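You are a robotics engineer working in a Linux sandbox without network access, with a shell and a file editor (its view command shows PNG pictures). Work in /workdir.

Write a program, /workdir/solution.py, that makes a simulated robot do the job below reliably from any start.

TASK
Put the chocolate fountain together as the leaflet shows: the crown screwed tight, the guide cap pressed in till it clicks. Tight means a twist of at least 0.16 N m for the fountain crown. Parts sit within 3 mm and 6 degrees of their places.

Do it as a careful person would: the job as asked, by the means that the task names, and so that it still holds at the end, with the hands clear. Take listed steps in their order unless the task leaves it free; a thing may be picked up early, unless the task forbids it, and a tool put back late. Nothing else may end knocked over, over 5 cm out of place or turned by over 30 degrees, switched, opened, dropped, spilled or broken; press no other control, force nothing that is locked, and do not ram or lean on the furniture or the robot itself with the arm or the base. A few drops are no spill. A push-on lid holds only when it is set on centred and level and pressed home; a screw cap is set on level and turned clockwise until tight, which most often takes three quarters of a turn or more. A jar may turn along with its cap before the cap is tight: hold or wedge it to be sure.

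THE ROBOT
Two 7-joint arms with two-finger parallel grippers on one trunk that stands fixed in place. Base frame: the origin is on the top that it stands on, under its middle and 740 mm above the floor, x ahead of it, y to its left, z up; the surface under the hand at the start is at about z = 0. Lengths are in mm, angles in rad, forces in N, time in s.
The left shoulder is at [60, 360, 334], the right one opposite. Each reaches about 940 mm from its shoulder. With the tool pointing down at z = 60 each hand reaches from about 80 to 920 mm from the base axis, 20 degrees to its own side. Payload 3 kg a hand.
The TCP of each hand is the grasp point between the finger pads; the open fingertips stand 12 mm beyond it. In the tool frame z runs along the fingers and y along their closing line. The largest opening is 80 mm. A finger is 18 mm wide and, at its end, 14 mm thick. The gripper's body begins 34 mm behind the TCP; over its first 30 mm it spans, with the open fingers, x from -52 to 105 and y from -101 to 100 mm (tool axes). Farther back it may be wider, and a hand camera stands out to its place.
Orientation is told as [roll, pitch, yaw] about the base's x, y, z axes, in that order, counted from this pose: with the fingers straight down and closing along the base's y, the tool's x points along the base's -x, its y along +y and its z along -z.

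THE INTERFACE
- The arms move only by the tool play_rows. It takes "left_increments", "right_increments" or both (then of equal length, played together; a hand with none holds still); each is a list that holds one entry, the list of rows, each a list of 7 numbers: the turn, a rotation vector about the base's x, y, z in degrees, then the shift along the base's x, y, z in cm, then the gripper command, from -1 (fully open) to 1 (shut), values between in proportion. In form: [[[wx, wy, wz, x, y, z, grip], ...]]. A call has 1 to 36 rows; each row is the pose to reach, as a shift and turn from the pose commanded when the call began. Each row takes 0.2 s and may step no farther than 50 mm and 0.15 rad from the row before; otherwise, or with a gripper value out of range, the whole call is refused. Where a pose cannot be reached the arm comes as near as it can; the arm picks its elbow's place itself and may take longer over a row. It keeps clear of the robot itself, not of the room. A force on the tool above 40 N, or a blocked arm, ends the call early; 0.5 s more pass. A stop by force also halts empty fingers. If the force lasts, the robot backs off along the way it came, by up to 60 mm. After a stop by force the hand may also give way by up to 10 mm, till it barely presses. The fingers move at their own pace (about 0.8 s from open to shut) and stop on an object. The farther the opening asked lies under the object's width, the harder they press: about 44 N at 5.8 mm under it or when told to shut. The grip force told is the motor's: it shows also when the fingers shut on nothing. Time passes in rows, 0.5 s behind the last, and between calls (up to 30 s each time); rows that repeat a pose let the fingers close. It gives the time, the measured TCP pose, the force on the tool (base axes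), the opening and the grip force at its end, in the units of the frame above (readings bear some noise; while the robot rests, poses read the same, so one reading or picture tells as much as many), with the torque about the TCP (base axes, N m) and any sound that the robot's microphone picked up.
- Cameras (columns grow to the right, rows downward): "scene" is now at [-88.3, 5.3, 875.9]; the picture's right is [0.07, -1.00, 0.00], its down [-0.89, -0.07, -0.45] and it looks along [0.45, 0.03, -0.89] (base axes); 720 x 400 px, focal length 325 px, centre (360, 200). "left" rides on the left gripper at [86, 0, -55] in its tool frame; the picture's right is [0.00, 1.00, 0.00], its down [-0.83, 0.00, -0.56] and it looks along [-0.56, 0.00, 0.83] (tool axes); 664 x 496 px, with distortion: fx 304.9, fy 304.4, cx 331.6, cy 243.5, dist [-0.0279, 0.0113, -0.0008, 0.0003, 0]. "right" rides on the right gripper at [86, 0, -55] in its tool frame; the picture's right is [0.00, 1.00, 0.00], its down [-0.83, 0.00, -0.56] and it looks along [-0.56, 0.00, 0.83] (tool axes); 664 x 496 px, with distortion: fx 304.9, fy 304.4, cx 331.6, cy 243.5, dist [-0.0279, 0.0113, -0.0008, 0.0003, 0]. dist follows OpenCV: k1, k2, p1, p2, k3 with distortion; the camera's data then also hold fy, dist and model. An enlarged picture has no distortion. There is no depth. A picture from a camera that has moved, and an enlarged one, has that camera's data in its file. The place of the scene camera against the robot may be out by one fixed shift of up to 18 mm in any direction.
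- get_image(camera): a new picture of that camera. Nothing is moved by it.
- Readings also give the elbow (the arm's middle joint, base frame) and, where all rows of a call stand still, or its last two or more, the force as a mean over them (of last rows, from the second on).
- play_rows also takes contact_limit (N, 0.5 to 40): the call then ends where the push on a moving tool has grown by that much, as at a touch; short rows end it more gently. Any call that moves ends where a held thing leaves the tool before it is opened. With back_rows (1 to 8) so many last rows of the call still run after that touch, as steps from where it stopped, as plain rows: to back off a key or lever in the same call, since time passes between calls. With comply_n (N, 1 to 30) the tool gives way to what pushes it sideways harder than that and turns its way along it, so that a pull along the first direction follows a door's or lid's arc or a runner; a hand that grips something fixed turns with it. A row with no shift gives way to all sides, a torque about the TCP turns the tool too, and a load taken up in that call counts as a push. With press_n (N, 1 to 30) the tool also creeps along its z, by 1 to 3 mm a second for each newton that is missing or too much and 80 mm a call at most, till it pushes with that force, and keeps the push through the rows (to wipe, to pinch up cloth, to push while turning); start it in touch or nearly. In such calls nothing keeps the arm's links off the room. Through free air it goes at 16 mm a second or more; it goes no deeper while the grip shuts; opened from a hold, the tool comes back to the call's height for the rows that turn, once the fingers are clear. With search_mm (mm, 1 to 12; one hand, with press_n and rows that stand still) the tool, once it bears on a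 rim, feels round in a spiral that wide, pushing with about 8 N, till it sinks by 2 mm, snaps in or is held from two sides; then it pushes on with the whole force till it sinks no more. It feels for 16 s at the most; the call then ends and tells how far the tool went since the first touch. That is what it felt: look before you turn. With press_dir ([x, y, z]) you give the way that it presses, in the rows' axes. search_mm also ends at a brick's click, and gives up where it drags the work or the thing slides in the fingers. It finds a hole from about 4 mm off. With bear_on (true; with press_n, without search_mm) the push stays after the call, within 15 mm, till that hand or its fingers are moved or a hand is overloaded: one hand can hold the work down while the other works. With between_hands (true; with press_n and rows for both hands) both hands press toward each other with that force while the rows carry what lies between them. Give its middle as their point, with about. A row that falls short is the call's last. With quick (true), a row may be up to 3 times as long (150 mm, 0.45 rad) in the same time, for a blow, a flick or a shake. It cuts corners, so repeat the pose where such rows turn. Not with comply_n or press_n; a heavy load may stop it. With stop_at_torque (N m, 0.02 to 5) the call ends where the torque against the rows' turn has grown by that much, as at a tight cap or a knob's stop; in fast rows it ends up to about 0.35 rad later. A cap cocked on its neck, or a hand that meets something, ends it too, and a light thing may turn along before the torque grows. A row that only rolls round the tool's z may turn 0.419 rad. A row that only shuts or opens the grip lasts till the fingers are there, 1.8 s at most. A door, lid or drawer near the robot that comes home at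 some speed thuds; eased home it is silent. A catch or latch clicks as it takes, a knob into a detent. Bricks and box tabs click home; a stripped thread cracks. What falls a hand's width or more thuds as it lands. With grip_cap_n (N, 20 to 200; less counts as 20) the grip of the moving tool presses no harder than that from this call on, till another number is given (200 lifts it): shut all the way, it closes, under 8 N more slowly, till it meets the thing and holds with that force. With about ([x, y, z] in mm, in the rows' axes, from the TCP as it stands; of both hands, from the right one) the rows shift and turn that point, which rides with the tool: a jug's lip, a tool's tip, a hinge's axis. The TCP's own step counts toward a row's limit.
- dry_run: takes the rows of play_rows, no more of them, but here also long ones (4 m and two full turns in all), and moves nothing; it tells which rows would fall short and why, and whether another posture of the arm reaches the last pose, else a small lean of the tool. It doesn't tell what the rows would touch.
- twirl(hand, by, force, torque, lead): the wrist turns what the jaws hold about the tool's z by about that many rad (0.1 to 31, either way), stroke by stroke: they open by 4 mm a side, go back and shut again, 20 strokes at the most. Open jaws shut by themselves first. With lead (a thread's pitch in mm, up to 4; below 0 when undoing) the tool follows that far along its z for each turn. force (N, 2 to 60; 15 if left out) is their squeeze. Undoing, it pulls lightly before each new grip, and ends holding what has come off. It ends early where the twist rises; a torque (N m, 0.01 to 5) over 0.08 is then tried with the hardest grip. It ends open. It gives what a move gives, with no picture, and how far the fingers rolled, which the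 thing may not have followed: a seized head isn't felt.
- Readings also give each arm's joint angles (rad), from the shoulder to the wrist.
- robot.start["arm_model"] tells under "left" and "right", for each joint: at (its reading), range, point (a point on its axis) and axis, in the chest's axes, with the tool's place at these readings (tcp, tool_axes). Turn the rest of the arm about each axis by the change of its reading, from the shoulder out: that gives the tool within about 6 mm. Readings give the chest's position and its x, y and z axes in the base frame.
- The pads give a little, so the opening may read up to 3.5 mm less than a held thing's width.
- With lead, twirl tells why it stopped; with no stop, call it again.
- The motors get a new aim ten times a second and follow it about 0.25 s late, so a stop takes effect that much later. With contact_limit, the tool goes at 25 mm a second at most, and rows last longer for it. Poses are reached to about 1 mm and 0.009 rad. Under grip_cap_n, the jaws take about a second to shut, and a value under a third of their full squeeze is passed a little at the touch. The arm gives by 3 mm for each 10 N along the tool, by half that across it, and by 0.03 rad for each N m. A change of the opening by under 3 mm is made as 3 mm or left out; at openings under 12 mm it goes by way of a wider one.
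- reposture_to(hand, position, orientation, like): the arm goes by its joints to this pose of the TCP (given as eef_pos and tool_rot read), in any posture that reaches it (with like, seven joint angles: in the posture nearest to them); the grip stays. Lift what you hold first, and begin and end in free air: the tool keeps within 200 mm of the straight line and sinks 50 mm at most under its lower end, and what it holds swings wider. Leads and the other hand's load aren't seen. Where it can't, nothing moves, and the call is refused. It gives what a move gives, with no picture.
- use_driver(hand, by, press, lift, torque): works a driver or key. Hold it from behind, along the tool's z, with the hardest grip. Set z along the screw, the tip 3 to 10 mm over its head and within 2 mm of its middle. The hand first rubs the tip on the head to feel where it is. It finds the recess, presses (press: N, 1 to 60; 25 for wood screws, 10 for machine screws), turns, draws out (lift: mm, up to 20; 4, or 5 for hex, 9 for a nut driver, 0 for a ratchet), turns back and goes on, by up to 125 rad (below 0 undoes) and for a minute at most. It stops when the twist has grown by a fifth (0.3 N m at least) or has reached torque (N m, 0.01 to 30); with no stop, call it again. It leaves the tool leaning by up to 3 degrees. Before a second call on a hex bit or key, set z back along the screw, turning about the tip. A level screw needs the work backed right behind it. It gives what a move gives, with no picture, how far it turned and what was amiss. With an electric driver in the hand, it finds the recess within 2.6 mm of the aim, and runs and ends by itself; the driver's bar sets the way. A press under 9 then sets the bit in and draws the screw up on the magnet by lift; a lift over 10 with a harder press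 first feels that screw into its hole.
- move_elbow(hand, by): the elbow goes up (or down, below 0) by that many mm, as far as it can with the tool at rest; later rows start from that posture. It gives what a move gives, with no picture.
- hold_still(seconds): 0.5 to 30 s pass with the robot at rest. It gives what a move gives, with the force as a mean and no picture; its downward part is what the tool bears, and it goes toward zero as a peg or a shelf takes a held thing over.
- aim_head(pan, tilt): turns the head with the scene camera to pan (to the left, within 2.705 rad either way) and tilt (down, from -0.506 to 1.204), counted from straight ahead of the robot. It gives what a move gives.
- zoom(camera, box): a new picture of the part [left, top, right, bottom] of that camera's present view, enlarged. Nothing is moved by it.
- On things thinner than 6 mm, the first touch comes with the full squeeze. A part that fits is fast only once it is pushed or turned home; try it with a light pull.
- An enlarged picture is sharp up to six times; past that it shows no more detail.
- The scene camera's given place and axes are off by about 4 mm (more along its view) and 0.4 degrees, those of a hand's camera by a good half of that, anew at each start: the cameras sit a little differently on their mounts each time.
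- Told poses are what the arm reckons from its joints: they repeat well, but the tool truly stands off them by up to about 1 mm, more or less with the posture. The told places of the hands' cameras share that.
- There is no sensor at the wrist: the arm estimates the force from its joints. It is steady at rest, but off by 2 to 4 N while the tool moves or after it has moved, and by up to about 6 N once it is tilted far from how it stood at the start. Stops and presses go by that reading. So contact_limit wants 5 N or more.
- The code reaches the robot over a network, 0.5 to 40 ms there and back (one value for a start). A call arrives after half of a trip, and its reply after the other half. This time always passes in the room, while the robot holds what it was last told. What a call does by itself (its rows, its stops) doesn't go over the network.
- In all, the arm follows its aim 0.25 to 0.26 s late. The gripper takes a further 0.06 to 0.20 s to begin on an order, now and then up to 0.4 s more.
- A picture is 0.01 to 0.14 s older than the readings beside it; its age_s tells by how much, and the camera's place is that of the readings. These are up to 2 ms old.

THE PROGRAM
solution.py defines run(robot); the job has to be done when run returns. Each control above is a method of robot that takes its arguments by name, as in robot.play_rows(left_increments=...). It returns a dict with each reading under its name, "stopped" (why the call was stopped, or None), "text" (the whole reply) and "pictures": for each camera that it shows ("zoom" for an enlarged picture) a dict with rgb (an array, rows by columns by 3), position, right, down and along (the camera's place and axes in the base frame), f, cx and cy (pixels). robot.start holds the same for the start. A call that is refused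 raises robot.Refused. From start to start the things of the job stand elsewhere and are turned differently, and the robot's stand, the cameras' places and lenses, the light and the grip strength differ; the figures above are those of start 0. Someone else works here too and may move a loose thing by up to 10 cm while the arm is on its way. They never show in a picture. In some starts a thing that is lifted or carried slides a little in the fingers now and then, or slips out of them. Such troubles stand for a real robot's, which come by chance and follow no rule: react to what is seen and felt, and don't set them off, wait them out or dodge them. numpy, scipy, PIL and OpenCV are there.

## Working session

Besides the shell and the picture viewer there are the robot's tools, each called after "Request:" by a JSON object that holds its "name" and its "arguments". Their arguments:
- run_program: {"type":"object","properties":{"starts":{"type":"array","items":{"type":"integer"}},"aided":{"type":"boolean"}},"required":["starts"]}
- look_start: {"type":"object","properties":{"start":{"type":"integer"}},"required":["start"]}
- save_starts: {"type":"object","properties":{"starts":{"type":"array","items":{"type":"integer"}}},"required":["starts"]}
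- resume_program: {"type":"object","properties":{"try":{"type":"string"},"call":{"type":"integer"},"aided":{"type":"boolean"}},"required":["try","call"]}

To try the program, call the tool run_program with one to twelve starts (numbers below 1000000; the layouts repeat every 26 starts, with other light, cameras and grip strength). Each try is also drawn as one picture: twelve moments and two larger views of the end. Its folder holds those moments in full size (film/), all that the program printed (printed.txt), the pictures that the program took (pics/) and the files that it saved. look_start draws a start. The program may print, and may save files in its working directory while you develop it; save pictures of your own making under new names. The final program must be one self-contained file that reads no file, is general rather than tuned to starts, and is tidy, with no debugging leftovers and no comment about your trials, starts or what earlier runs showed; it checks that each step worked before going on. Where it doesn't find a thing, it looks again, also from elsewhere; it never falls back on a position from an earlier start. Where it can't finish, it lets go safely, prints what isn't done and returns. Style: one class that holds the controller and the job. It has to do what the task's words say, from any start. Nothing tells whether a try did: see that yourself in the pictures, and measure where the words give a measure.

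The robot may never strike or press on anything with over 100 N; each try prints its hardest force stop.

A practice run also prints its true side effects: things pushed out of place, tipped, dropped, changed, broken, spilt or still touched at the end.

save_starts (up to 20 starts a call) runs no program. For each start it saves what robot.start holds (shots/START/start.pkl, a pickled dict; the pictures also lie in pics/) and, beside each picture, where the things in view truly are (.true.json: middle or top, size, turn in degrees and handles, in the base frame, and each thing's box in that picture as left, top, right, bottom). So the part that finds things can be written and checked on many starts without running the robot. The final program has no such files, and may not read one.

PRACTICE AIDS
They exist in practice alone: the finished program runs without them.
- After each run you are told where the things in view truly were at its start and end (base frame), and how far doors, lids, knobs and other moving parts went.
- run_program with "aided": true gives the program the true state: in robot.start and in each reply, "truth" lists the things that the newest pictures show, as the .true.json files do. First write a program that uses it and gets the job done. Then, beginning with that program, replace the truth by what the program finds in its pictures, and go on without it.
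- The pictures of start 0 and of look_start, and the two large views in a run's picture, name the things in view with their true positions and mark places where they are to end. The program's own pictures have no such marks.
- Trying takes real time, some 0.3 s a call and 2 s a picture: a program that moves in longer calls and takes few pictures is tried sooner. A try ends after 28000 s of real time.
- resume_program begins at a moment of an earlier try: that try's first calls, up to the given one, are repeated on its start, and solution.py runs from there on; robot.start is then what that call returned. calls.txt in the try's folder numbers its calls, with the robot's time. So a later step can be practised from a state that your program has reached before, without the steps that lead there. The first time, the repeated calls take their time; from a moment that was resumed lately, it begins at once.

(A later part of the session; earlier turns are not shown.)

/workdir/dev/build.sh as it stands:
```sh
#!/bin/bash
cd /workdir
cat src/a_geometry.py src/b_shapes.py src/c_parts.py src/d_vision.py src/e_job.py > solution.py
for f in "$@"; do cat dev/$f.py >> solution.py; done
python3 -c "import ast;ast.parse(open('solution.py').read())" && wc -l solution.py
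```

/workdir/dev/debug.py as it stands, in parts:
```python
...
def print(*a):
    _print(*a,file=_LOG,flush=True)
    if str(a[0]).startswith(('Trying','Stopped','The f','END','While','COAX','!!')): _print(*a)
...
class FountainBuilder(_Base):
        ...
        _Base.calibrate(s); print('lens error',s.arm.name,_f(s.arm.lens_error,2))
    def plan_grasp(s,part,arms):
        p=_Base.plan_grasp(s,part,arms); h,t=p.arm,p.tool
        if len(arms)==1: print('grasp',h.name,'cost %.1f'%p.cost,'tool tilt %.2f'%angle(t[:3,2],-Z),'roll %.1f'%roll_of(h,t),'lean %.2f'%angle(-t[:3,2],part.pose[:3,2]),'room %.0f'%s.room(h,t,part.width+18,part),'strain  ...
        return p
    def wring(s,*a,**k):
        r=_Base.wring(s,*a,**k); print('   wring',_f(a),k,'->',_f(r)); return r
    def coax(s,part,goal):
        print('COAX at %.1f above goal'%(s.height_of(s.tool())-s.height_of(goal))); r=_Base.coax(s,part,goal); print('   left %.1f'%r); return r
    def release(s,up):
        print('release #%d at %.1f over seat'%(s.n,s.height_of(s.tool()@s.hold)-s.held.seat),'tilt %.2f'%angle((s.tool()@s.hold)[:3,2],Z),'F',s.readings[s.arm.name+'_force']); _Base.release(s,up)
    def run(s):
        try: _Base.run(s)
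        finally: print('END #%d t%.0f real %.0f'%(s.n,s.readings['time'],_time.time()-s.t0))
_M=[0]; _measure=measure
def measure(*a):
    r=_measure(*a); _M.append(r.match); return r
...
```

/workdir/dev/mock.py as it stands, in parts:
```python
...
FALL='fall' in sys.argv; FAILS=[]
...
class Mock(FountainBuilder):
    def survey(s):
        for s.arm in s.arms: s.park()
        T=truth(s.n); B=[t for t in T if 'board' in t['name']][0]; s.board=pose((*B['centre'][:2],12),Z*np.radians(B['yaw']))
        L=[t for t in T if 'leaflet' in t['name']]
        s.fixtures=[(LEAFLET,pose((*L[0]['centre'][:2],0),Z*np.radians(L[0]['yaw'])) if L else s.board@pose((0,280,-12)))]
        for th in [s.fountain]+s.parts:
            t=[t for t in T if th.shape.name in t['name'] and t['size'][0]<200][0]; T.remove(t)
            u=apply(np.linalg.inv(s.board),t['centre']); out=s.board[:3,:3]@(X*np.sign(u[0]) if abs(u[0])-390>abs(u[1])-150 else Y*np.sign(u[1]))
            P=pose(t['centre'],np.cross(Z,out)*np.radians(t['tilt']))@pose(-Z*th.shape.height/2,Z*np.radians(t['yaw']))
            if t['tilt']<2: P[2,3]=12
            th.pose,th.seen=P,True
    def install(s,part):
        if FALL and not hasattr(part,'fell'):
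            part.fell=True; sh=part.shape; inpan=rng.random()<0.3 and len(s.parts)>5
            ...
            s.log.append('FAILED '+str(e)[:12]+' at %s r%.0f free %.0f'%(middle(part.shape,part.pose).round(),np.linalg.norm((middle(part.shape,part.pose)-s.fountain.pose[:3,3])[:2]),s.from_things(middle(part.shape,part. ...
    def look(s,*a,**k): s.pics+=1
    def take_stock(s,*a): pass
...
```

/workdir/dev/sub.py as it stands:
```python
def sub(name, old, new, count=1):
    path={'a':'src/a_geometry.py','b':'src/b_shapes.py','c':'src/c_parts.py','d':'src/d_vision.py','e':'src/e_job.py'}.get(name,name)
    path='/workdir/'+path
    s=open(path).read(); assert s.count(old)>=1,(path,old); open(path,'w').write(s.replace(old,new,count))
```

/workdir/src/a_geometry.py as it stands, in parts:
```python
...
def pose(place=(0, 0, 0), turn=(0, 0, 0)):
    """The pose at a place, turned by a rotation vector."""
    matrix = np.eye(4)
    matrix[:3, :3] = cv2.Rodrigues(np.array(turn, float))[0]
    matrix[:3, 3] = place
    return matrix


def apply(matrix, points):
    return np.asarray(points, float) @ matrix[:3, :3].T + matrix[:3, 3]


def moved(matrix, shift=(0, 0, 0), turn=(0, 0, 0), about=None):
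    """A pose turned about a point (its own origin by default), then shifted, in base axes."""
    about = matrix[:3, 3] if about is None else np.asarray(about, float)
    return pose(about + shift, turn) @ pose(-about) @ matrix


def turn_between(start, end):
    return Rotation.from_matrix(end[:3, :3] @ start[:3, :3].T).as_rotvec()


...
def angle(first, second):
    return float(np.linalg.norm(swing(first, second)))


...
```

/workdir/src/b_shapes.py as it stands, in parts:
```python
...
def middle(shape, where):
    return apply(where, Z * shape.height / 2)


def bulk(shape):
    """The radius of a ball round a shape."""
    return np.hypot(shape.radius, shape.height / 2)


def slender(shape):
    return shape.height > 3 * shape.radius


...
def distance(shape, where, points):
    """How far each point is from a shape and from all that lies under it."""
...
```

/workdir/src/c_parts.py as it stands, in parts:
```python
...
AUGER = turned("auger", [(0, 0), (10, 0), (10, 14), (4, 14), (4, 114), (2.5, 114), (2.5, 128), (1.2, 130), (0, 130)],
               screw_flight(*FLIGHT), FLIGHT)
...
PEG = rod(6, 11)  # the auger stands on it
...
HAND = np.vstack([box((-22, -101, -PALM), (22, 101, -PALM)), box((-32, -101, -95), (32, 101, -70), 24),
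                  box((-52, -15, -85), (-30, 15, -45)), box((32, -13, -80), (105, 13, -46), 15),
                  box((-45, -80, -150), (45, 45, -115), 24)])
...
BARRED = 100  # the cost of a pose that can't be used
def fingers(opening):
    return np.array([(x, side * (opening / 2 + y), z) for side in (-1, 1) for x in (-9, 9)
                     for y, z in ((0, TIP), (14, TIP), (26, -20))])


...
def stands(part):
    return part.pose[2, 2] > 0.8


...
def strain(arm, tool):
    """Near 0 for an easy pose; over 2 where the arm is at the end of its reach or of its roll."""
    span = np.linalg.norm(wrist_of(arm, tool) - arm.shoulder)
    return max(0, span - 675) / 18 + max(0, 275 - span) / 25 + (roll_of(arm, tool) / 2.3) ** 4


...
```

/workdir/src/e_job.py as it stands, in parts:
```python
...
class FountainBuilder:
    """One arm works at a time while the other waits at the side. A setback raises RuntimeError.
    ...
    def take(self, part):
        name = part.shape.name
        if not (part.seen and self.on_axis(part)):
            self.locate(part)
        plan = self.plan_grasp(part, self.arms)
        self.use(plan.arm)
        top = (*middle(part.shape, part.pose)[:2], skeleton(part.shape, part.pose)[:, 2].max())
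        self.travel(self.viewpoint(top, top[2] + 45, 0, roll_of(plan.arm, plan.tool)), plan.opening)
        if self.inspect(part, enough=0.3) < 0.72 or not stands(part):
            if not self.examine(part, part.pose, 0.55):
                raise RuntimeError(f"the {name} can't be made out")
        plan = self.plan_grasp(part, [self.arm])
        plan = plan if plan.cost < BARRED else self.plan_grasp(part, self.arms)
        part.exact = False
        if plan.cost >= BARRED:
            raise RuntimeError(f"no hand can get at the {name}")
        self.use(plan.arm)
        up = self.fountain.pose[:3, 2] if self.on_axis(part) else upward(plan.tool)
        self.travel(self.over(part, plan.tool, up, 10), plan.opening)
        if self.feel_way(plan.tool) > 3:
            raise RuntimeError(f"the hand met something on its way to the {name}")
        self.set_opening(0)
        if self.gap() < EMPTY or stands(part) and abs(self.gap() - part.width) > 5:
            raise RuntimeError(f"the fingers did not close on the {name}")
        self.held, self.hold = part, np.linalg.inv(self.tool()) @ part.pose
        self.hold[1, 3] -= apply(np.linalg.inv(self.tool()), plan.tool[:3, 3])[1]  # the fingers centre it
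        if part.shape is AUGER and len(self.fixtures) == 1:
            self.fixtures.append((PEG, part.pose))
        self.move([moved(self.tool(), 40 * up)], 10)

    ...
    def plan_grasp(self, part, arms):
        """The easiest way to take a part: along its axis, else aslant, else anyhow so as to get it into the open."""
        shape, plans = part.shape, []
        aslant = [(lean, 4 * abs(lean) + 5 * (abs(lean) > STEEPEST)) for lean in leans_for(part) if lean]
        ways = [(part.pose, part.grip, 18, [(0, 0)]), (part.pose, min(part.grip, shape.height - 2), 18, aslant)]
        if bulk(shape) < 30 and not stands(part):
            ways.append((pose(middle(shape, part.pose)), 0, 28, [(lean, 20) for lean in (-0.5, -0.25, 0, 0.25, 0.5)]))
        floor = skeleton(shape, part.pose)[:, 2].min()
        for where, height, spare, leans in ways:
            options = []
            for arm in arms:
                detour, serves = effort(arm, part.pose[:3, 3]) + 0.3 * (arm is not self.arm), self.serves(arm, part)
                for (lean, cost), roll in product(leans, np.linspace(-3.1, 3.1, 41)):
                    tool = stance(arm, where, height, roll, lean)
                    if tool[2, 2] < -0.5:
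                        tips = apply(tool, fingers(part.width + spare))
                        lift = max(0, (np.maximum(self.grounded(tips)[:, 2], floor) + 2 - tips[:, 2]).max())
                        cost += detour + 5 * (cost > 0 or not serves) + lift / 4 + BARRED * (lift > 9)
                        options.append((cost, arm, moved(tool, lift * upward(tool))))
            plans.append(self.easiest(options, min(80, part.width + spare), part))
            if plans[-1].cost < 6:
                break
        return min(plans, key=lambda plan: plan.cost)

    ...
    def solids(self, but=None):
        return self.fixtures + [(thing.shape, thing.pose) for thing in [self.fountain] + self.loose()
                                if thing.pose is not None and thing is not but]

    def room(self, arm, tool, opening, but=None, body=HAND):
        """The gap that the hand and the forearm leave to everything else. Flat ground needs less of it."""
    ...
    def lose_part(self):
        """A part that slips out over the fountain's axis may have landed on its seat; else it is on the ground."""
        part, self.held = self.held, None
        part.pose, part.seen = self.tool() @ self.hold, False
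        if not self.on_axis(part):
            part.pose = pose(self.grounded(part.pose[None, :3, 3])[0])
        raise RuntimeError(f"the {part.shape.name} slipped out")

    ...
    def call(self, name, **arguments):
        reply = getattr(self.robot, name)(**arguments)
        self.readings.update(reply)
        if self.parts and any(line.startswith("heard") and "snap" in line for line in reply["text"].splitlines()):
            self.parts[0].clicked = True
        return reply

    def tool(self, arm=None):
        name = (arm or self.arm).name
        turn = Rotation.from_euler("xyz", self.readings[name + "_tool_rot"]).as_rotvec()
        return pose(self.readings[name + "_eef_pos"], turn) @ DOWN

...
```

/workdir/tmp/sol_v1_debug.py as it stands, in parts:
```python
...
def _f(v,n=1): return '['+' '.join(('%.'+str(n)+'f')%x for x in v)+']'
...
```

```bash
cd /workdir; cat > tmp/why.py <<'E'
import sys
src=open('/workdir/dev/mock.py').read()
src=src.replace("    def look(s,*a,**k)","""    def plan_grasp(s,part,arms):
        s.rec=[]; p=FountainBuilder.plan_grasp(s,part,arms)
        if p.cost>=BARRED and len(arms)==2 and part.exact:
            print('WHY',part.shape.name,middle(part.shape,part.pose).round(),'axis',part.pose[:3,2].round(2),'base',s.fountain.pose[:2,3].round(),file=sys.stderr)
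            for opts,op in s.rec:
                L=[]
                for c,arm,t in opts:
                    if c<BARRED and strain(arm,t)<2.4:
                        body=apply(t,HAND); fing=apply(t,fingers(op))
                        L.append((round(s.room(arm,t,op,part),1),arm.name[0],'tilt %.2f'%angle(t[:3,2],-Z),'floor %.0f'%(body[:,2].min()-12),[(sh.name[:6],round(distance(sh,w,body).min()),round(distance(sh,w,fing).min())) for sh,w in s.solids(part) if min(distance(sh,w,body).min(),distance(sh,w,fing).min())<5]))
                print('  ',len(opts),len(L),sorted(L,key=lambda x:-x[0])[:2],file=sys.stderr)
        return p
    def easiest(s,o,op,but=None):
        getattr(s,'rec',[]).append((o,op)); return FountainBuilder.easiest(s,o,op,but)
    def look(s,*a,**k)""")
exec(src)
E
export OMP_NUM_THREADS=1; (python3 tmp/why.py fall 0 4 7 > /dev/null 2>tmp/m1.txt &  python3 tmp/why.py fall 1 9 > /dev/null 2>tmp/m2.txt; wait); cat tmp/m1.txt tmp/m2.txt | sed 's/np.float64//g' | cut -c1-260
```

```text
WHY drive coupling [411.  63.  23.] axis [ 0.43 -0.89  0.17] base [441. -29.]
   0 0 []
   392 62 [((0.6), 'r', 'tilt 0.61', 'floor 26', [('base', 1, 1), ('small ', 3, 46)]), ((0.3), 'r', 'tilt 0.36', 'floor 37', [('base', 0, 1)])]
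   410 370 [((0.5), 'l', 'tilt 0.50', 'floor 31', [('base', 1, 0)]), ((0.3), 'l', 'tilt 0.50', 'floor 31', [('base', 0, 1)])]
WHY small tier [410.  96.  42.] axis [-0.42 -0.87 -0.26] base [441. -29.]
   0 0 []
   133 86 [((0.2), 'l', 'tilt 0.64', 'floor 3', [('founta', 0, 2)]), ((0.1), 'l', 'tilt 0.52', 'floor 15', [('founta', 0, 0)])]
WHY spacer [366.  21.  31.] axis [ 0. -1.  0.] base [495. -30.]
   0 0 []
   383 68 [((-2.0), 'l', 'tilt 0.23', 'floor 33', [('leafle', -2, 11), ('founta', 0, 1)]), ((-2.8), 'r', 'tilt 0.22', 'floor 34', [('leafle', -3, 11), ('founta', 0, 1)])]
   410 370 [((1.1), 'l', 'tilt 0.25', 'floor 46', [('leafle', 1, 19), ('founta', 3, 20)]), ((0.4), 'l', 'tilt 0.25', 'floor 46', [('founta', 0, 26)])]
WHY spacer [638.  36.  31.] axis [-0.21  0.98  0.  ] base [499. -25.]
   0 0 []
   383 79 [((0.6), 'l', 'tilt 0.61', 'floor 5', [('rod', 1, 36), ('founta', 1, 31)]), ((0.3), 'r', 'tilt 0.40', 'floor 26', [('rod', 1, 34), ('founta', 0, 29)])]
   410 356 [((0.6), 'l', 'tilt 0.25', 'floor 38', [('rod', 1, 58), ('founta', 1, 26)]), ((0.6), 'l', 'tilt 0.00', 'floor 53', [('rod', 1, 54), ('founta', 3, 30)])]
WHY riser tube [ 600. -137.   34.] axis [-0.87  0.5  -0.03] base [442. -70.]
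   0 0 []
   244 102 [((0.7), 'l', 'tilt 0.43', 'floor 17', [('founta', 1, 26)]), ((0.7), 'r', 'tilt 0.28', 'floor 30', [('founta', 1, 26)])]
WHY spacer [362.  47.  31.] axis [ 0. -1.  0.] base [437. -47.]
   0 0 []
   377 62 [((0.1), 'l', 'tilt 0.26', 'floor 33', [('leafle', 3, 20), ('founta', 0, 2)]), ((0.1), 'r', 'tilt 0.19', 'floor 36', [('leafle', 2, 19), ('founta', 0, 0)])]
   410 370 [((0.5), 'l', 'tilt 0.25', 'floor 46', [('founta', 1, 11)]), ((0.3), 'r', 'tilt 0.25', 'floor 46', [('founta', 0, 19)])]
```

```bash
cd /workdir; python3 - <<'E'
exec(open('/workdir/dev/sub.py').read())
sub('e','''        if bulk(shape) < 30 and not stands(part):
            ways.append((pose(middle(shape, part.pose)), 0, 28, [(lean, 20) for lean in (-0.5, -0.25, 0, 0.25, 0.5)]))
''','''        if slender(shape) and not stands(part):
            ways += [(part.pose, height, 24, [(-1.55, 20), (1.55, 20)]) for height in (70, 25)]
        elif bulk(shape) < 30 and not stands(part):
            ways.append((pose(middle(shape, part.pose)), 0, 28, [(lean, 20) for lean in (-0.5, -0.25, 0, 0.25, 0.5)]))
''')
sub('e',"if part.shape is AUGER and len(self.fixtures) == 1:","if part.shape is AUGER and stands(part) and len(self.fixtures) == 1:")
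sub('dev/mock.py',"            th.pose,th.seen=P,True\n","            th.pose,th.seen=P,True\n        if FALL: s.fixtures.append((PEG,s.parts[1].pose))\n")
E
export OMP_NUM_THREADS=1; (python3 dev/mock.py fall 0 1 4 7 > tmp/m1.txt 2>&1 &  python3 dev/mock.py fall 14 15 22 9 > tmp/m2.txt 2>&1; wait); cat tmp/m1.txt tmp/m2.txt | cut -c1-200 | grep -E "FAILED|room|^[0-9]|auger|tube"
```

```text
0 t701 cpu26 dry107 
   drive coupling T80: FAILED no hand can  at [411.  63.  23.] r97 free 17 
   auger T92: L12 >[486 103] L 
   riser tube T92: R7 >[ 566 -282] R 
   guide cap T105: R10!2 >[263  74]t0.4 L | room 2 guide cap right [603, -7, 29] | strain 1.4 guide cap right [603, -7, 114] 
1 t784 cpu24 dry86 
   auger T92: L17 >[ 559 -146]t1.6 R10 >[ 549 -244] R 
   riser tube T92: R16 >[ 565 -295]t1.6 R18 >[ 477 -233]t1.6 R7 >[ 553 -231] R 
   small tier T105: FAILED no hand can  at [ 519. -167.   42.] r124 free 44 
   guide cap T105: L*18 >[486 121]t1.4 R13 >[ 562 -280]t0.2 R | room 8 drive coupling left [547, -29, 118] | strain 1.3 crown left [442, -70, 263] 
4 t708 cpu18 dry63 
   auger T92: L12 >[482 227] L 
   riser tube T92: R15 >[ 555 -366]t1.6 R10 >[ 555 -249] R 
   spacer T90: FAILED no hand can  at [366.  21.  31.] r139 free 47 
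   guide cap T105: L*18 >[480 157]t1.4 R7 >[ 540 -279]t0.2 R | room 10 drive coupling left [655, 68, 81] | strain 2.1 crown left [415, 214, 158] 
7 t832 cpu26 dry132 
   auger PAN T92: L15!5 >[575  61]t1.6 R12!13 >[ 512 -209] R 
   riser tube T92: L18!3 >[481 100]t1.6 L10 >[556 122] L 
   guide cap T105: L*17 >[529 164]t1.3 R8 >[ 548 -273]t0.2 R | room 6 auger left [508, -70, 112] | strain 3.3 large tier left [428, 281, 186] 
14 t703 cpu22 dry104 
   auger T92: L12 >[524 222] L 
   riser tube PAN T92: L8!9 >[250 -40] L 
   guide cap T105: R20 >[ 382 -216]t1.5 R12 >[ 381 -211]t0.7 R | room 5 crown right [406, 123, 44] | strain 1.3 crown right [400, -18, 263] 
15 t764 cpu23 dry81 
   auger T92: L18 >[475  63]t1.6 L7 >[405 -14] R 
   riser tube T92: R12 >[473 -74] R 
   large tier T105: FAILED no hand can  at [ 480. -288.   64.] r157 free 82 
   guide cap T105: R15 >[ 491 -118]t0.5 R | room 1 riser tube right [471, -76, 195] | strain 2.0 spacer left [408, 274, 180] 
22 t783 cpu20 dry84 
   auger T92: L15 >[548 293]t1.6 L12 >[495 250] L 
   riser tube T92: R13 >[ 554 -250] R 
   guide cap T105: R18 >[ 549 -276]t0.8 R10 >[ 541 -281] R | room 1 spacer left [532, 109, 44] | strain 2.2 spacer left [594, -37, 78] 
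9 t689 cpu13 dry79 
   auger T92: R12 >[ 528 -214] R 
   riser tube T92: R10 >[ 505 -224] R 
   guide cap T105: L13!5 >[517 151]t0.7 L | room 5 guide cap left [623, -50, 29] | strain 1.3 crown right [437, -47, 263] 
```

```bash
cd /workdir; cat > dev/x6.py <<'E'

# scratch: the whole job, with some parts let go of in mid-carry
class Drops(FountainBuilder):
    P=0.3; SEED=0
    def aim(s,part,above):
        if not hasattr(s,'rng'): s.rng=np.random.default_rng(s.SEED+int(abs(s.robot.start['left_eef_pos'][0])*10))
        if not hasattr(part,'tested'): part.tested=True; s.inject=s.rng.random()<s.P
        FountainBuilder.aim(s,part,above)
    def move(s,way,step=45):
        if not (getattr(s,'inject',0) and s.held): return FountainBuilder.move(s,way,step)
        s.inject=False; poses=[s.tool()]
        for g in way:
            last=poses[-1]; sh,tu=(g-last)[:3,3],turn_between(last,g); n=1+int(max(np.linalg.norm(sh)/45,np.linalg.norm(tu)/0.14))
            poses+=[moved(last,sh*x,tu*x) for x in np.arange(1,n+1)/n]
        poses=poses[:35]; at=int(s.rng.uniform(0.25,0.95)*len(poses)); o=poses[0]; poses=(poses+poses[-1:]*2)[:at+4]
        rows=[[*np.degrees(turn_between(o,w)),*(w-o)[:3,3]/10,1 if i<at else -1] for i,w in enumerate(poses[1:37])]
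        s.call('play_rows',**{s.arm.name+'_increments':[np.array(rows).tolist()]}); s.arm.opening=80
        print('!! DROP #%d'%s.n,s.held.shape.name,'row %d'%at,'from',_f(poses[at+1][:3,3],0),'base',_f(s.fountain.pose[:2,3],0))
        s.lose_part()
def run(robot): Drops(robot).run()
E
dev/build.sh debug x6
```

```text
1423 solution.py
```

Request:
{"name": "run_program", "arguments": {"starts": [66,67,52,84], "aided": true}}

```text
start 66: the program ran to its end; ended at 218 s after 88 calls; force stops 0; side effects: none; picture: runs/032_start66/film.png
truly, at the start (base frame, mm): fountain base middle [400.0, -18.0, 55.0], turned 45.0 degrees; drive coupling middle [351.0, -131.0, 25.0], turned 43.0 degrees; white auger middle [216.0, -117.0, 77.0], turned 45.0 degrees; riser tube middle [74.0, -170.0, 86.0], turned 21.0 degrees; large tier middle [603.0, 308.0, 30.0], turned -27.0 degrees; black spacer middle [288.0, -336.0, 22.0], turned 119.0 degrees; middle tier middle [470.0, 145.0, 30.0], turned 45.0 degrees; black spacer middle [202.0, -349.0, 22.0], turned 149.0 degrees; small tier middle [593.0, -41.0, 30.0], turned -147.0 degrees; fountain crown middle [633.0, 124.0, 25.0], turned 45.0 degrees; guide cap middle [573.0, 74.0, 27.0], turned 25.0 degrees; fountain board middle [407.0, -25.0, 12.0], turned 45.0 degrees; fountain leaflet middle [223.0, 208.0, 133.0], turned 52.0 degrees
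truly, at the end (base frame, mm): fountain base middle [400.0, -18.0, 55.0], turned 45.0 degrees; drive coupling middle [312.0, -70.0, 25.0], turned 48.0 degrees; white auger middle [216.0, -117.0, 77.0], turned 45.0 degrees; riser tube middle [74.0, -170.0, 86.0], turned 21.0 degrees; large tier middle [603.0, 308.0, 30.0], turned -27.0 degrees; black spacer middle [288.0, -336.0, 22.0], turned 119.0 degrees; middle tier middle [470.0, 145.0, 30.0], turned 45.0 degrees; black spacer middle [202.0, -349.0, 22.0], turned 149.0 degrees; small tier middle [593.0, -41.0, 30.0], turned -147.0 degrees; fountain crown middle [633.0, 124.0, 25.0], turned 45.0 degrees; guide cap middle [573.0, 74.0, 27.0], turned 25.0 degrees
Trying again: the drive coupling is not where it was.
Trying again: the drive coupling is not where it was.
Trying again: the drive coupling is not where it was.
Trying again: no hand can get at the drive coupling.
Trying again: no hand can get at the drive coupling.
Trying again: the drive coupling is not where it was.
Trying again: no hand can get at the drive coupling.
Stopped: no hand can get at the drive coupling. Not done: drive coupling, auger, riser tube, large tier, spacer, middle tier, spacer, small tier, crown, guide cap
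END #88 t218 real 752

start 67: the program ran to its end; ended at 627 s after 372 calls; force stops 0; side effects: none; picture: runs/032_start67/film.png
truly, at the start (base frame, mm): fountain base middle [640.0, -267.0, 52.0], turned -177.0 degrees; drive coupling middle [619.0, -112.0, 25.0], turned 99.0 degrees; white auger middle [430.0, -226.0, 77.0], turned 91.0 degrees; riser tube middle [389.0, -368.0, 86.0], turned -33.0 degrees; large tier middle [466.0, 342.0, 30.0], turned 93.0 degrees; black spacer middle [558.0, -423.0, 18.0], turned -76.0 degrees; middle tier middle [393.0, 132.0, 30.0], turned -85.0 degrees; black spacer middle [473.0, -153.0, 22.0], turned -3.0 degrees; small tier middle [624.0, 70.0, 30.0], turned 163.0 degrees; fountain crown middle [522.0, 161.0, 25.0], turned 81.0 degrees; guide cap middle [562.0, 296.0, 27.0], turned -161.0 degrees; fountain board middle [497.0, -25.0, 12.0], turned 91.0 degrees; fountain leaflet middle [213.0, -80.0, 133.0], turned 88.0 degrees
truly, at the end (base frame, mm): fountain base middle [641.0, -267.0, 52.0], turned -178.0 degrees; drive coupling middle [646.0, -266.0, 94.0], turned -175.0 degrees; large tier middle [648.0, -267.0, 113.0], turned 116.0 degrees; black spacer middle [655.0, -266.0, 178.0], turned -124.0 degrees; middle tier middle [652.0, -266.0, 151.0], turned -63.0 degrees; black spacer middle [651.0, -266.0, 141.0], turned 60.0 degrees; small tier middle [656.0, -266.0, 189.0], turned 55.0 degrees; fountain crown middle [659.0, -266.0, 220.0], turned 122.0 degrees; guide cap middle [661.0, -266.0, 233.0], turned 136.0 degrees
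!! set aside #94 large tier lean 0.01
!! #111 thud
!! DROP #111 large tier row 8 from [609 19 178] base [636 -266]
Trying again: the large tier slipped out.
Trying again: the spacer is not where it was.
!! examine True at [511 -516 18] -> #186 t335 spacer [512.6 -509.2 -0.1] tilt 0.1 yaw -0.0 m[0.95]  ERR [-0.4 0.8 -0.1] tilt 0.0
!! set aside #323 guide cap lean 0.01
!! #340 thud
!! DROP #340 guide cap row 8 from [630 12 151] base [636 -266]
Trying again: the guide cap slipped out.
The fountain is together: the crown is tight and the cap has clicked.
END #372 t627 real 3731

start 52: the program ran to its end; ended at 368 s after 179 calls; force stops 0; side effects: none; picture: runs/032_start52/film.png
truly, at the start (base frame, mm): fountain base middle [441.0, -29.0, 55.0], turned 135.0 degrees; drive coupling middle [553.0, 68.0, 25.0], turned -145.0 degrees; white auger middle [539.0, -213.0, 77.0], turned 135.0 degrees; riser tube middle [670.0, -193.0, 86.0], turned -50.0 degrees; large tier middle [135.0, 162.0, 30.0], turned -96.0 degrees; black spacer middle [667.0, -367.0, 18.0], turned 53.0 degrees; middle tier middle [278.0, 42.0, 30.0], turned 135.0 degrees; black spacer middle [473.0, -197.0, 22.0], turned 114.0 degrees; small tier middle [401.0, 148.0, 30.0], turned 156.0 degrees; fountain crown middle [300.0, 205.0, 25.0], turned 135.0 degrees; guide cap middle [260.0, 257.0, 27.0], turned 61.0 degrees; fountain board middle [448.0, -22.0, 12.0], turned 135.0 degrees
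truly, at the end (base frame, mm): fountain base middle [441.0, -29.0, 55.0], turned 135.0 degrees; drive coupling middle [441.0, -29.0, 97.0], turned 136.0 degrees; riser tube middle [441.0, -29.0, 146.0], turned -20.0 degrees; large tier middle [333.0, 63.0, 34.0], turned -129.0 degrees; black spacer middle [667.0, -367.0, 18.0], turned 53.0 degrees; middle tier middle [278.0, 42.0, 30.0], turned 135.0 degrees; black spacer middle [473.0, -197.0, 22.0], turned 114.0 degrees; small tier middle [401.0, 148.0, 30.0], turned 156.0 degrees; fountain crown middle [300.0, 205.0, 25.0], turned 135.0 degrees; guide cap middle [260.0, 257.0, 27.0], turned 61.0 degrees
!! #49 thud
!! DROP #49 auger row 5 from [494 -120 239] base [441 -29]
Trying again: the auger slipped out.
!! #102 thud
!! DROP #102 large tier row 10 from [373 24 275] base [440 -29]
Trying again: the large tier slipped out.
!! examine True at [332 64 31] -> #110 t214 large tier [338.1 64.8 51.5] tilt 165.4 yaw -0.5 m[0.80]  ERR [0.9 0.4 0.5] tilt 165.0
!! examine True at [332 61 35] -> #116 t232 large tier [337.3 64.0 52.0] tilt 165.7 yaw -0.5 m[0.73]  ERR [0.2 -0.3 1.0] tilt 165.0
Trying again: no hand can get at the large tier.
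!! examine True at [332 62 36] -> #126 t256 large tier [338.0 64.8 52.0] tilt 165.2 yaw -0.5 m[0.79]  ERR [0.7 0.3 1.1] tilt 165.0
Trying again: no hand can get at the large tier.
!! examine True at [331 62 36] -> #136 t275 large tier [338.0 64.8 51.7] tilt 165.3 yaw -0.5 m[0.79]  ERR [0.8 0.3 0.8] tilt 165.0
Trying again: no hand can get at the large tier.
!! examine True at [332 62 36] -> #146 t295 large tier [337.8 64.9 51.8] tilt 165.3 yaw -0.5 m[0.80]  ERR [0.6 0.4 0.9] tilt 165.0
Trying again: no hand can get at the large tier.
!! examine True at [331 62 36] -> #156 t314 large tier [338.0 64.8 51.8] tilt 165.3 yaw -0.5 m[0.79]  ERR [0.8 0.3 0.9] tilt 165.0
Trying again: no hand can get at the large tier.
!! examine True at [331 63 36] -> #166 t334 large tier [337.9 64.8 51.8] tilt 165.3 yaw -0.5 m[0.78]  ERR [0.7 0.4 0.9] tilt 165.0
Trying again: no hand can get at the large tier.
!! examine True at [331 62 36] -> #176 t354 large tier [337.7 64.6 52.0] tilt 165.2 yaw -0.5 m[0.78]  ERR [0.5 0.2 1.1] tilt 165.0
Stopped: no hand can get at the large tier. Not done: large tier, spacer, middle tier, spacer, small tier, crown, guide cap
END #179 t368 real 1416

start 84: the program ran to its end; ended at 624 s after 312 calls; force stops 0; side effects: none; picture: runs/032_start84/film.png
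truly, at the start (base frame, mm): fountain base middle [504.0, -29.0, 55.0], turned 89.0 degrees; drive coupling middle [621.0, -73.0, 25.0], turned -68.0 degrees; white auger middle [441.0, -228.0, 77.0], turned 89.0 degrees; riser tube middle [498.0, -214.0, 86.0], turned -97.0 degrees; large tier middle [453.0, 329.0, 30.0], turned 13.0 degrees; black spacer middle [384.0, -28.0, 22.0], turned -80.0 degrees; middle tier middle [441.0, 137.0, 30.0], turned 89.0 degrees; black spacer middle [592.0, -380.0, 22.0], turned 70.0 degrees; small tier middle [646.0, 188.0, 30.0], turned -89.0 degrees; fountain crown middle [557.0, 173.0, 25.0], turned -28.0 degrees; guide cap middle [559.0, 316.0, 27.0], turned 89.0 degrees; fountain board middle [514.0, -29.0, 12.0], turned 89.0 degrees; fountain leaflet middle [194.0, -25.0, 133.0], turned 83.0 degrees
truly, at the end (base frame, mm): fountain base middle [504.0, -28.0, 55.0], turned 89.0 degrees; drive coupling middle [504.0, -22.0, 103.0], turned -91.0 degrees; riser tube middle [507.0, 2.0, 149.0], turned -80.0 degrees; large tier middle [506.0, -10.0, 122.0], turned -20.0 degrees; black spacer middle [384.0, -28.0, 22.0], turned -80.0 degrees; middle tier middle [441.0, 137.0, 30.0], turned 89.0 degrees; black spacer middle [563.0, -274.0, 31.0], turned 164.0 degrees; small tier middle [646.0, 188.0, 30.0], turned -89.0 degrees; fountain crown middle [557.0, 173.0, 25.0], turned -28.0 degrees; guide cap middle [559.0, 316.0, 27.0], turned 89.0 degrees
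mething on its way to the spacer.
!! examine True at [563 -275 31] -> #243 t458 spacer [560.3 -284.1 30.8] tilt 90.0 yaw -15.7 m[0.95]  ERR [0.0 -0.5 -0.2] tilt 90.0
!! #247 stopped in row 4 (right hand): the arm was blocked (forearm on something outside); the commanded pose is now the measured one
!! #248 stopped in row 3 (right hand): the arm was blocked (forearm on something outside); the commanded pose is now the measured one
!! #249 stopped in row 3 (right hand): the arm was blocked (forearm on something outside); the commanded pose is now the measured one
Trying again: the hand met something on its way to the spacer.
!! examine True at [563 -275 31] -> #261 t494 spacer [560.4 -284.1 30.9] tilt 89.9 yaw -15.7 m[0.95]  ERR [0.1 -0.5 -0.0] tilt 90.0
!! #264 stopped in row 11 (right hand): the arm was blocked (forearm on something outside); the commanded pose is now the measured one
Trying again: the right hand did not get there (stopped in row 11 (right hand): the arm was blocked (forearm on something outside); the commanded pose is now the measured one).
!! examine True at [563 -275 31] -> #276 t531 spacer [560.3 -284.0 31.1] tilt 90.0 yaw -15.7 m[0.95]  ERR [0.0 -0.4 0.1] tilt 90.0
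!! #279 stopped in row 9 (right hand): the arm was blocked (upper arm on something outside); the commanded pose is now the measured one
Trying again: the right hand did not get there (stopped in row 9 (right hand): the arm was blocked (upper arm on something outside); the commanded pose is now the measured one).
!! examine True at [563 -275 31] -> #291 t569 spacer [560.5 -284.1 30.9] tilt 89.9 yaw -15.7 m[0.95]  ERR [0.2 -0.5 -0.1] tilt 90.0
!! #294 stopped in row 8 (right hand): the arm was blocked (upper arm on something outside); the commanded pose is now the measured one
Trying again: the right hand did not get there (stopped in row 8 (right hand): the arm was blocked (upper arm on something outside); the commanded pose is now the measured one).
!! examine True at [563 -275 31] -> #306 t602 spacer [560.3 -283.9 31.1] tilt 89.9 yaw -15.7 m[0.96]  ERR [0.0 -0.3 0.1] tilt 90.0
!! #309 stopped in row 10 (right hand): the arm was blocked (upper arm on something outside); the commanded pose is now the measured one
Stopped: the right hand did not get there (stopped in row 10 (right hand): the arm was blocked (upper arm on something outside); the commanded pose is now the measured one). Not done: spacer, middle tier, spacer, small tier, crown, guide cap
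END #312 t624 real 2657
```

```bash
cd /workdir; cut -c1-250 runs/032_start66/log.txt | head -70
```

```text
stock #8 base[396 -16] coup[350 -130] auge[212 -116] tube[67 -169] larg[605 313] spac[284 -338] midd[470 149] spac[197 -351] smal[593 -39] crow[636 127] cap[575 77] real 95
inspect #10 t38 base [399.1 -18.7 12.5] tilt 0.0 yaw 44.6 m[0.96]  ERR [-0.9 -0.7 0.5] tilt 0.0 TOP [] yaw -0.4
inspect #12 t43 base [400.1 -17.4 12.3] tilt 0.0 yaw 44.9 m[0.95]  ERR [0.1 0.6 0.3] tilt 0.0 TOP [] yaw -0.1
inspect #14 t48 base [398.5 -16.3 12.3] tilt 0.0 yaw 45.3 m[0.94]  ERR [-1.5 1.7 0.3] tilt 0.0 TOP [] yaw 0.3
lens error right [-0.23 -1.23 -0.36]
stock #16 base[399 -18] coup[350 -131] auge[212 -116] tube[67 -169] larg[605 313] spac[284 -338] midd[469 145] spac[197 -351] smal[591 -41] crow[636 127] cap[575 77]? real 208
inspect #18 t59 base [398.8 -17.4 12.3] tilt 0.0 yaw 45.1 m[0.96]  ERR [-1.2 0.6 0.3] tilt 0.0 TOP [] yaw 0.1
stock #20 base[399 -17] coup[350 -129] auge[214 -116] tube[67 -169] larg[605 313] spac[284 -338] midd[469 145] spac[197 -351] smal[591 -41] crow[636 127] cap[575 77]? real 243
   reaches right [350 -129 29] [-0.09 0.47 -0.88] roll -0.3 True
   reaches right [350 -129 29] [0.05 0.47 -0.88] roll -0.0 True
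   reaches right [350 -129 29] [0.13 0.46 -0.88] roll 0.2 True
   reaches left [350 -129 29] [0.06 0.68 -0.73] roll 0.2 True
   reaches left [350 -129 29] [0.17 0.66 -0.73] roll 0.0 True
inspect #28 t81 base [400.8 -16.1 14.1] tilt 0.0 yaw 45.3 m[0.96]  ERR [0.8 1.9 2.1] tilt 0.0 TOP [] yaw 0.3
inspect #30 t86 base [400.0 -18.6 13.9] tilt 0.0 yaw 45.5 m[0.95]  ERR [0.0 -0.6 1.9] tilt 0.0 TOP [] yaw 0.5
inspect #32 t92 base [397.3 -17.5 13.9] tilt 0.0 yaw 44.8 m[0.92]  ERR [-2.7 0.5 1.9] tilt 0.0 TOP [] yaw -0.2
lens error left [-1.69 0.87 -1.96]
inspect #34 t97 coupling [350.5 -129.5 9.0] tilt 0.1 yaw 10.2 m[0.00]  ERR [-0.5 1.6 -9.0] tilt 0.0 yaw -32.8
Trying again: the drive coupling is not where it was.
stock #38 base[399 -17] coup[353 -130] auge[216 -116] tube[67 -169] larg[605 313] spac[290 -337] midd[469 145] spac[197 -351] smal[594 -38] crow[636 127] cap[575 77]? real 375
   reaches left [353 -130 29] [-0.17 0.44 -0.88] roll 0.6 True
   reaches left [353 -130 29] [-0.10 0.47 -0.88] roll 0.5 True
   reaches left [353 -130 29] [-0.03 0.48 -0.88] roll 0.3 True
   reaches right [353 -130 29] [-0.09 0.47 -0.88] roll -0.3 True
   reaches right [353 -130 29] [-0.01 0.48 -0.88] roll -0.2 True
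   reaches right [353 -130 29] [0.06 0.47 -0.88] roll -0.0 True
   reaches right [353 -130 29] [0.13 0.46 -0.88] roll 0.2 True
   reaches left [353 -130 29] [0.06 0.68 -0.73] roll 0.2 True
   reaches left [353 -130 29] [0.17 0.66 -0.73] roll 0.0 True
inspect #49 t112 coupling [353.1 -130.4 9.7] tilt 0.1 yaw -9.8 m[0.00]  ERR [41.1 -60.4 -8.3] tilt 0.0 yaw 32.2
Trying again: the drive coupling is not where it was.
stock #53 base[399 -17] coup[318 -70]T31 auge[216 -116] tube[67 -169] larg[605 313] spac[290 -338] midd[469 145] spac[197 -351] smal[593 -38] crow[636 127] cap[575 77]? real 436
inspect #55 t130 coupling [317.9 -69.8 6.2] tilt 31.2 yaw -2.5 m[0.00]  ERR [2.3 0.2 -12.8] tilt 0.0 yaw 39.5
Trying again: the drive coupling is not where it was.
stock #59 base[399 -17] coup[314 -69] auge[217 -116] tube[67 -169] larg[605 313] spac[291 -339] midd[469 145] spac[197 -351] smal[595 -38] crow[636 127] cap[575 77]? real 492
inspect #61 t145 coupling [311.7 -70.0 11.2] tilt 0.0 yaw -41.4 m[0.77]  ERR [-0.3 -0.0 -6.8] tilt 0.0 yaw 0.6
grasp left cost 112.4 tool tilt 0.00 roll 0.0 lean 0.00 room 0 strain 0.0 elbow [159.9, 270.0, 632.0] q [0.4 0.2 0.5 2.5 -0.2 0.5 -0.5]
Trying again: no hand can get at the drive coupling.
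stock #65 base[399 -17] coup[314 -70] auge[217 -116] tube[67 -169] larg[605 313] spac[291 -339] midd[469 145] spac[197 -351] smal[595 -38] crow[636 127] cap[575 77]? real 545
inspect #67 t160 coupling [311.8 -69.2 11.9] tilt 0.0 yaw -40.9 m[0.88]  ERR [-0.2 0.8 -6.1] tilt 0.0 yaw 1.1
grasp left cost 112.4 tool tilt 0.00 roll -0.6 lean 0.00 room 0 strain 0.0 elbow [159.0, 270.9, 631.9] q [0.4 0.2 0.6 2.5 -0.2 0.5 -0.4]
Trying again: no hand can get at the drive coupling.
stock #71 base[399 -17] coup[313 -69] auge[217 -116] tube[67 -169] larg[605 313] spac[291 -339] midd[469 145] spac[197 -351] smal[595 -38] crow[636 127] cap[575 77]? real 593
inspect #73 t177 coupling [313.4 -69.5 9.7] tilt 0.1 yaw -43.7 m[0.00]  ERR [1.4 0.5 -8.3] tilt 0.0 yaw -1.7
Trying again: the drive coupling is not where it was.
stock #77 base[399 -17] coup[313 -70] auge[217 -117] tube[67 -169] larg[605 313] spac[291 -340] midd[469 145] spac[197 -351] smal[595 -39] crow[636 127] cap[575 77]? real 649
inspect #79 t193 coupling [311.7 -69.0 11.8] tilt 0.0 yaw -41.3 m[0.89]  ERR [-0.3 1.0 -6.2] tilt 0.0 yaw 0.7
grasp left cost 112.5 tool tilt 0.00 roll -0.6 lean 0.00 room 0 strain 0.0 elbow [116.9, 283.0, 646.0] q [0.2 0.1 0.9 2.7 -0.1 0.4 0.5]
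Trying again: no hand can get at the drive coupling.
stock #83 base[399 -17] coup[314 -69] auge[217 -116] tube[67 -169] larg[605 313] spac[292 -339] midd[469 145] spac[197 -351] smal[595 -38] crow[636 127] cap[575 77]? real 696
inspect #85 t207 coupling [311.6 -69.2 11.5] tilt 0.0 yaw -41.4 m[0.85]  ERR [-0.4 0.8 -6.5] tilt 0.0 yaw 0.6
grasp left cost 112.4 tool tilt 0.00 roll -0.5 lean 0.00 room 0 strain 0.0 elbow [173.9, 280.0, 630.0] q [0.2 0.2 0.7 2.5 -0.3 0.5 -0.5]
Stopped: no hand can get at the drive coupling. Not done: drive coupling, auger, riser tube, large tier, spacer, middle tier, spacer, small tier, crown, guide cap
END #88 t218 real 752
```

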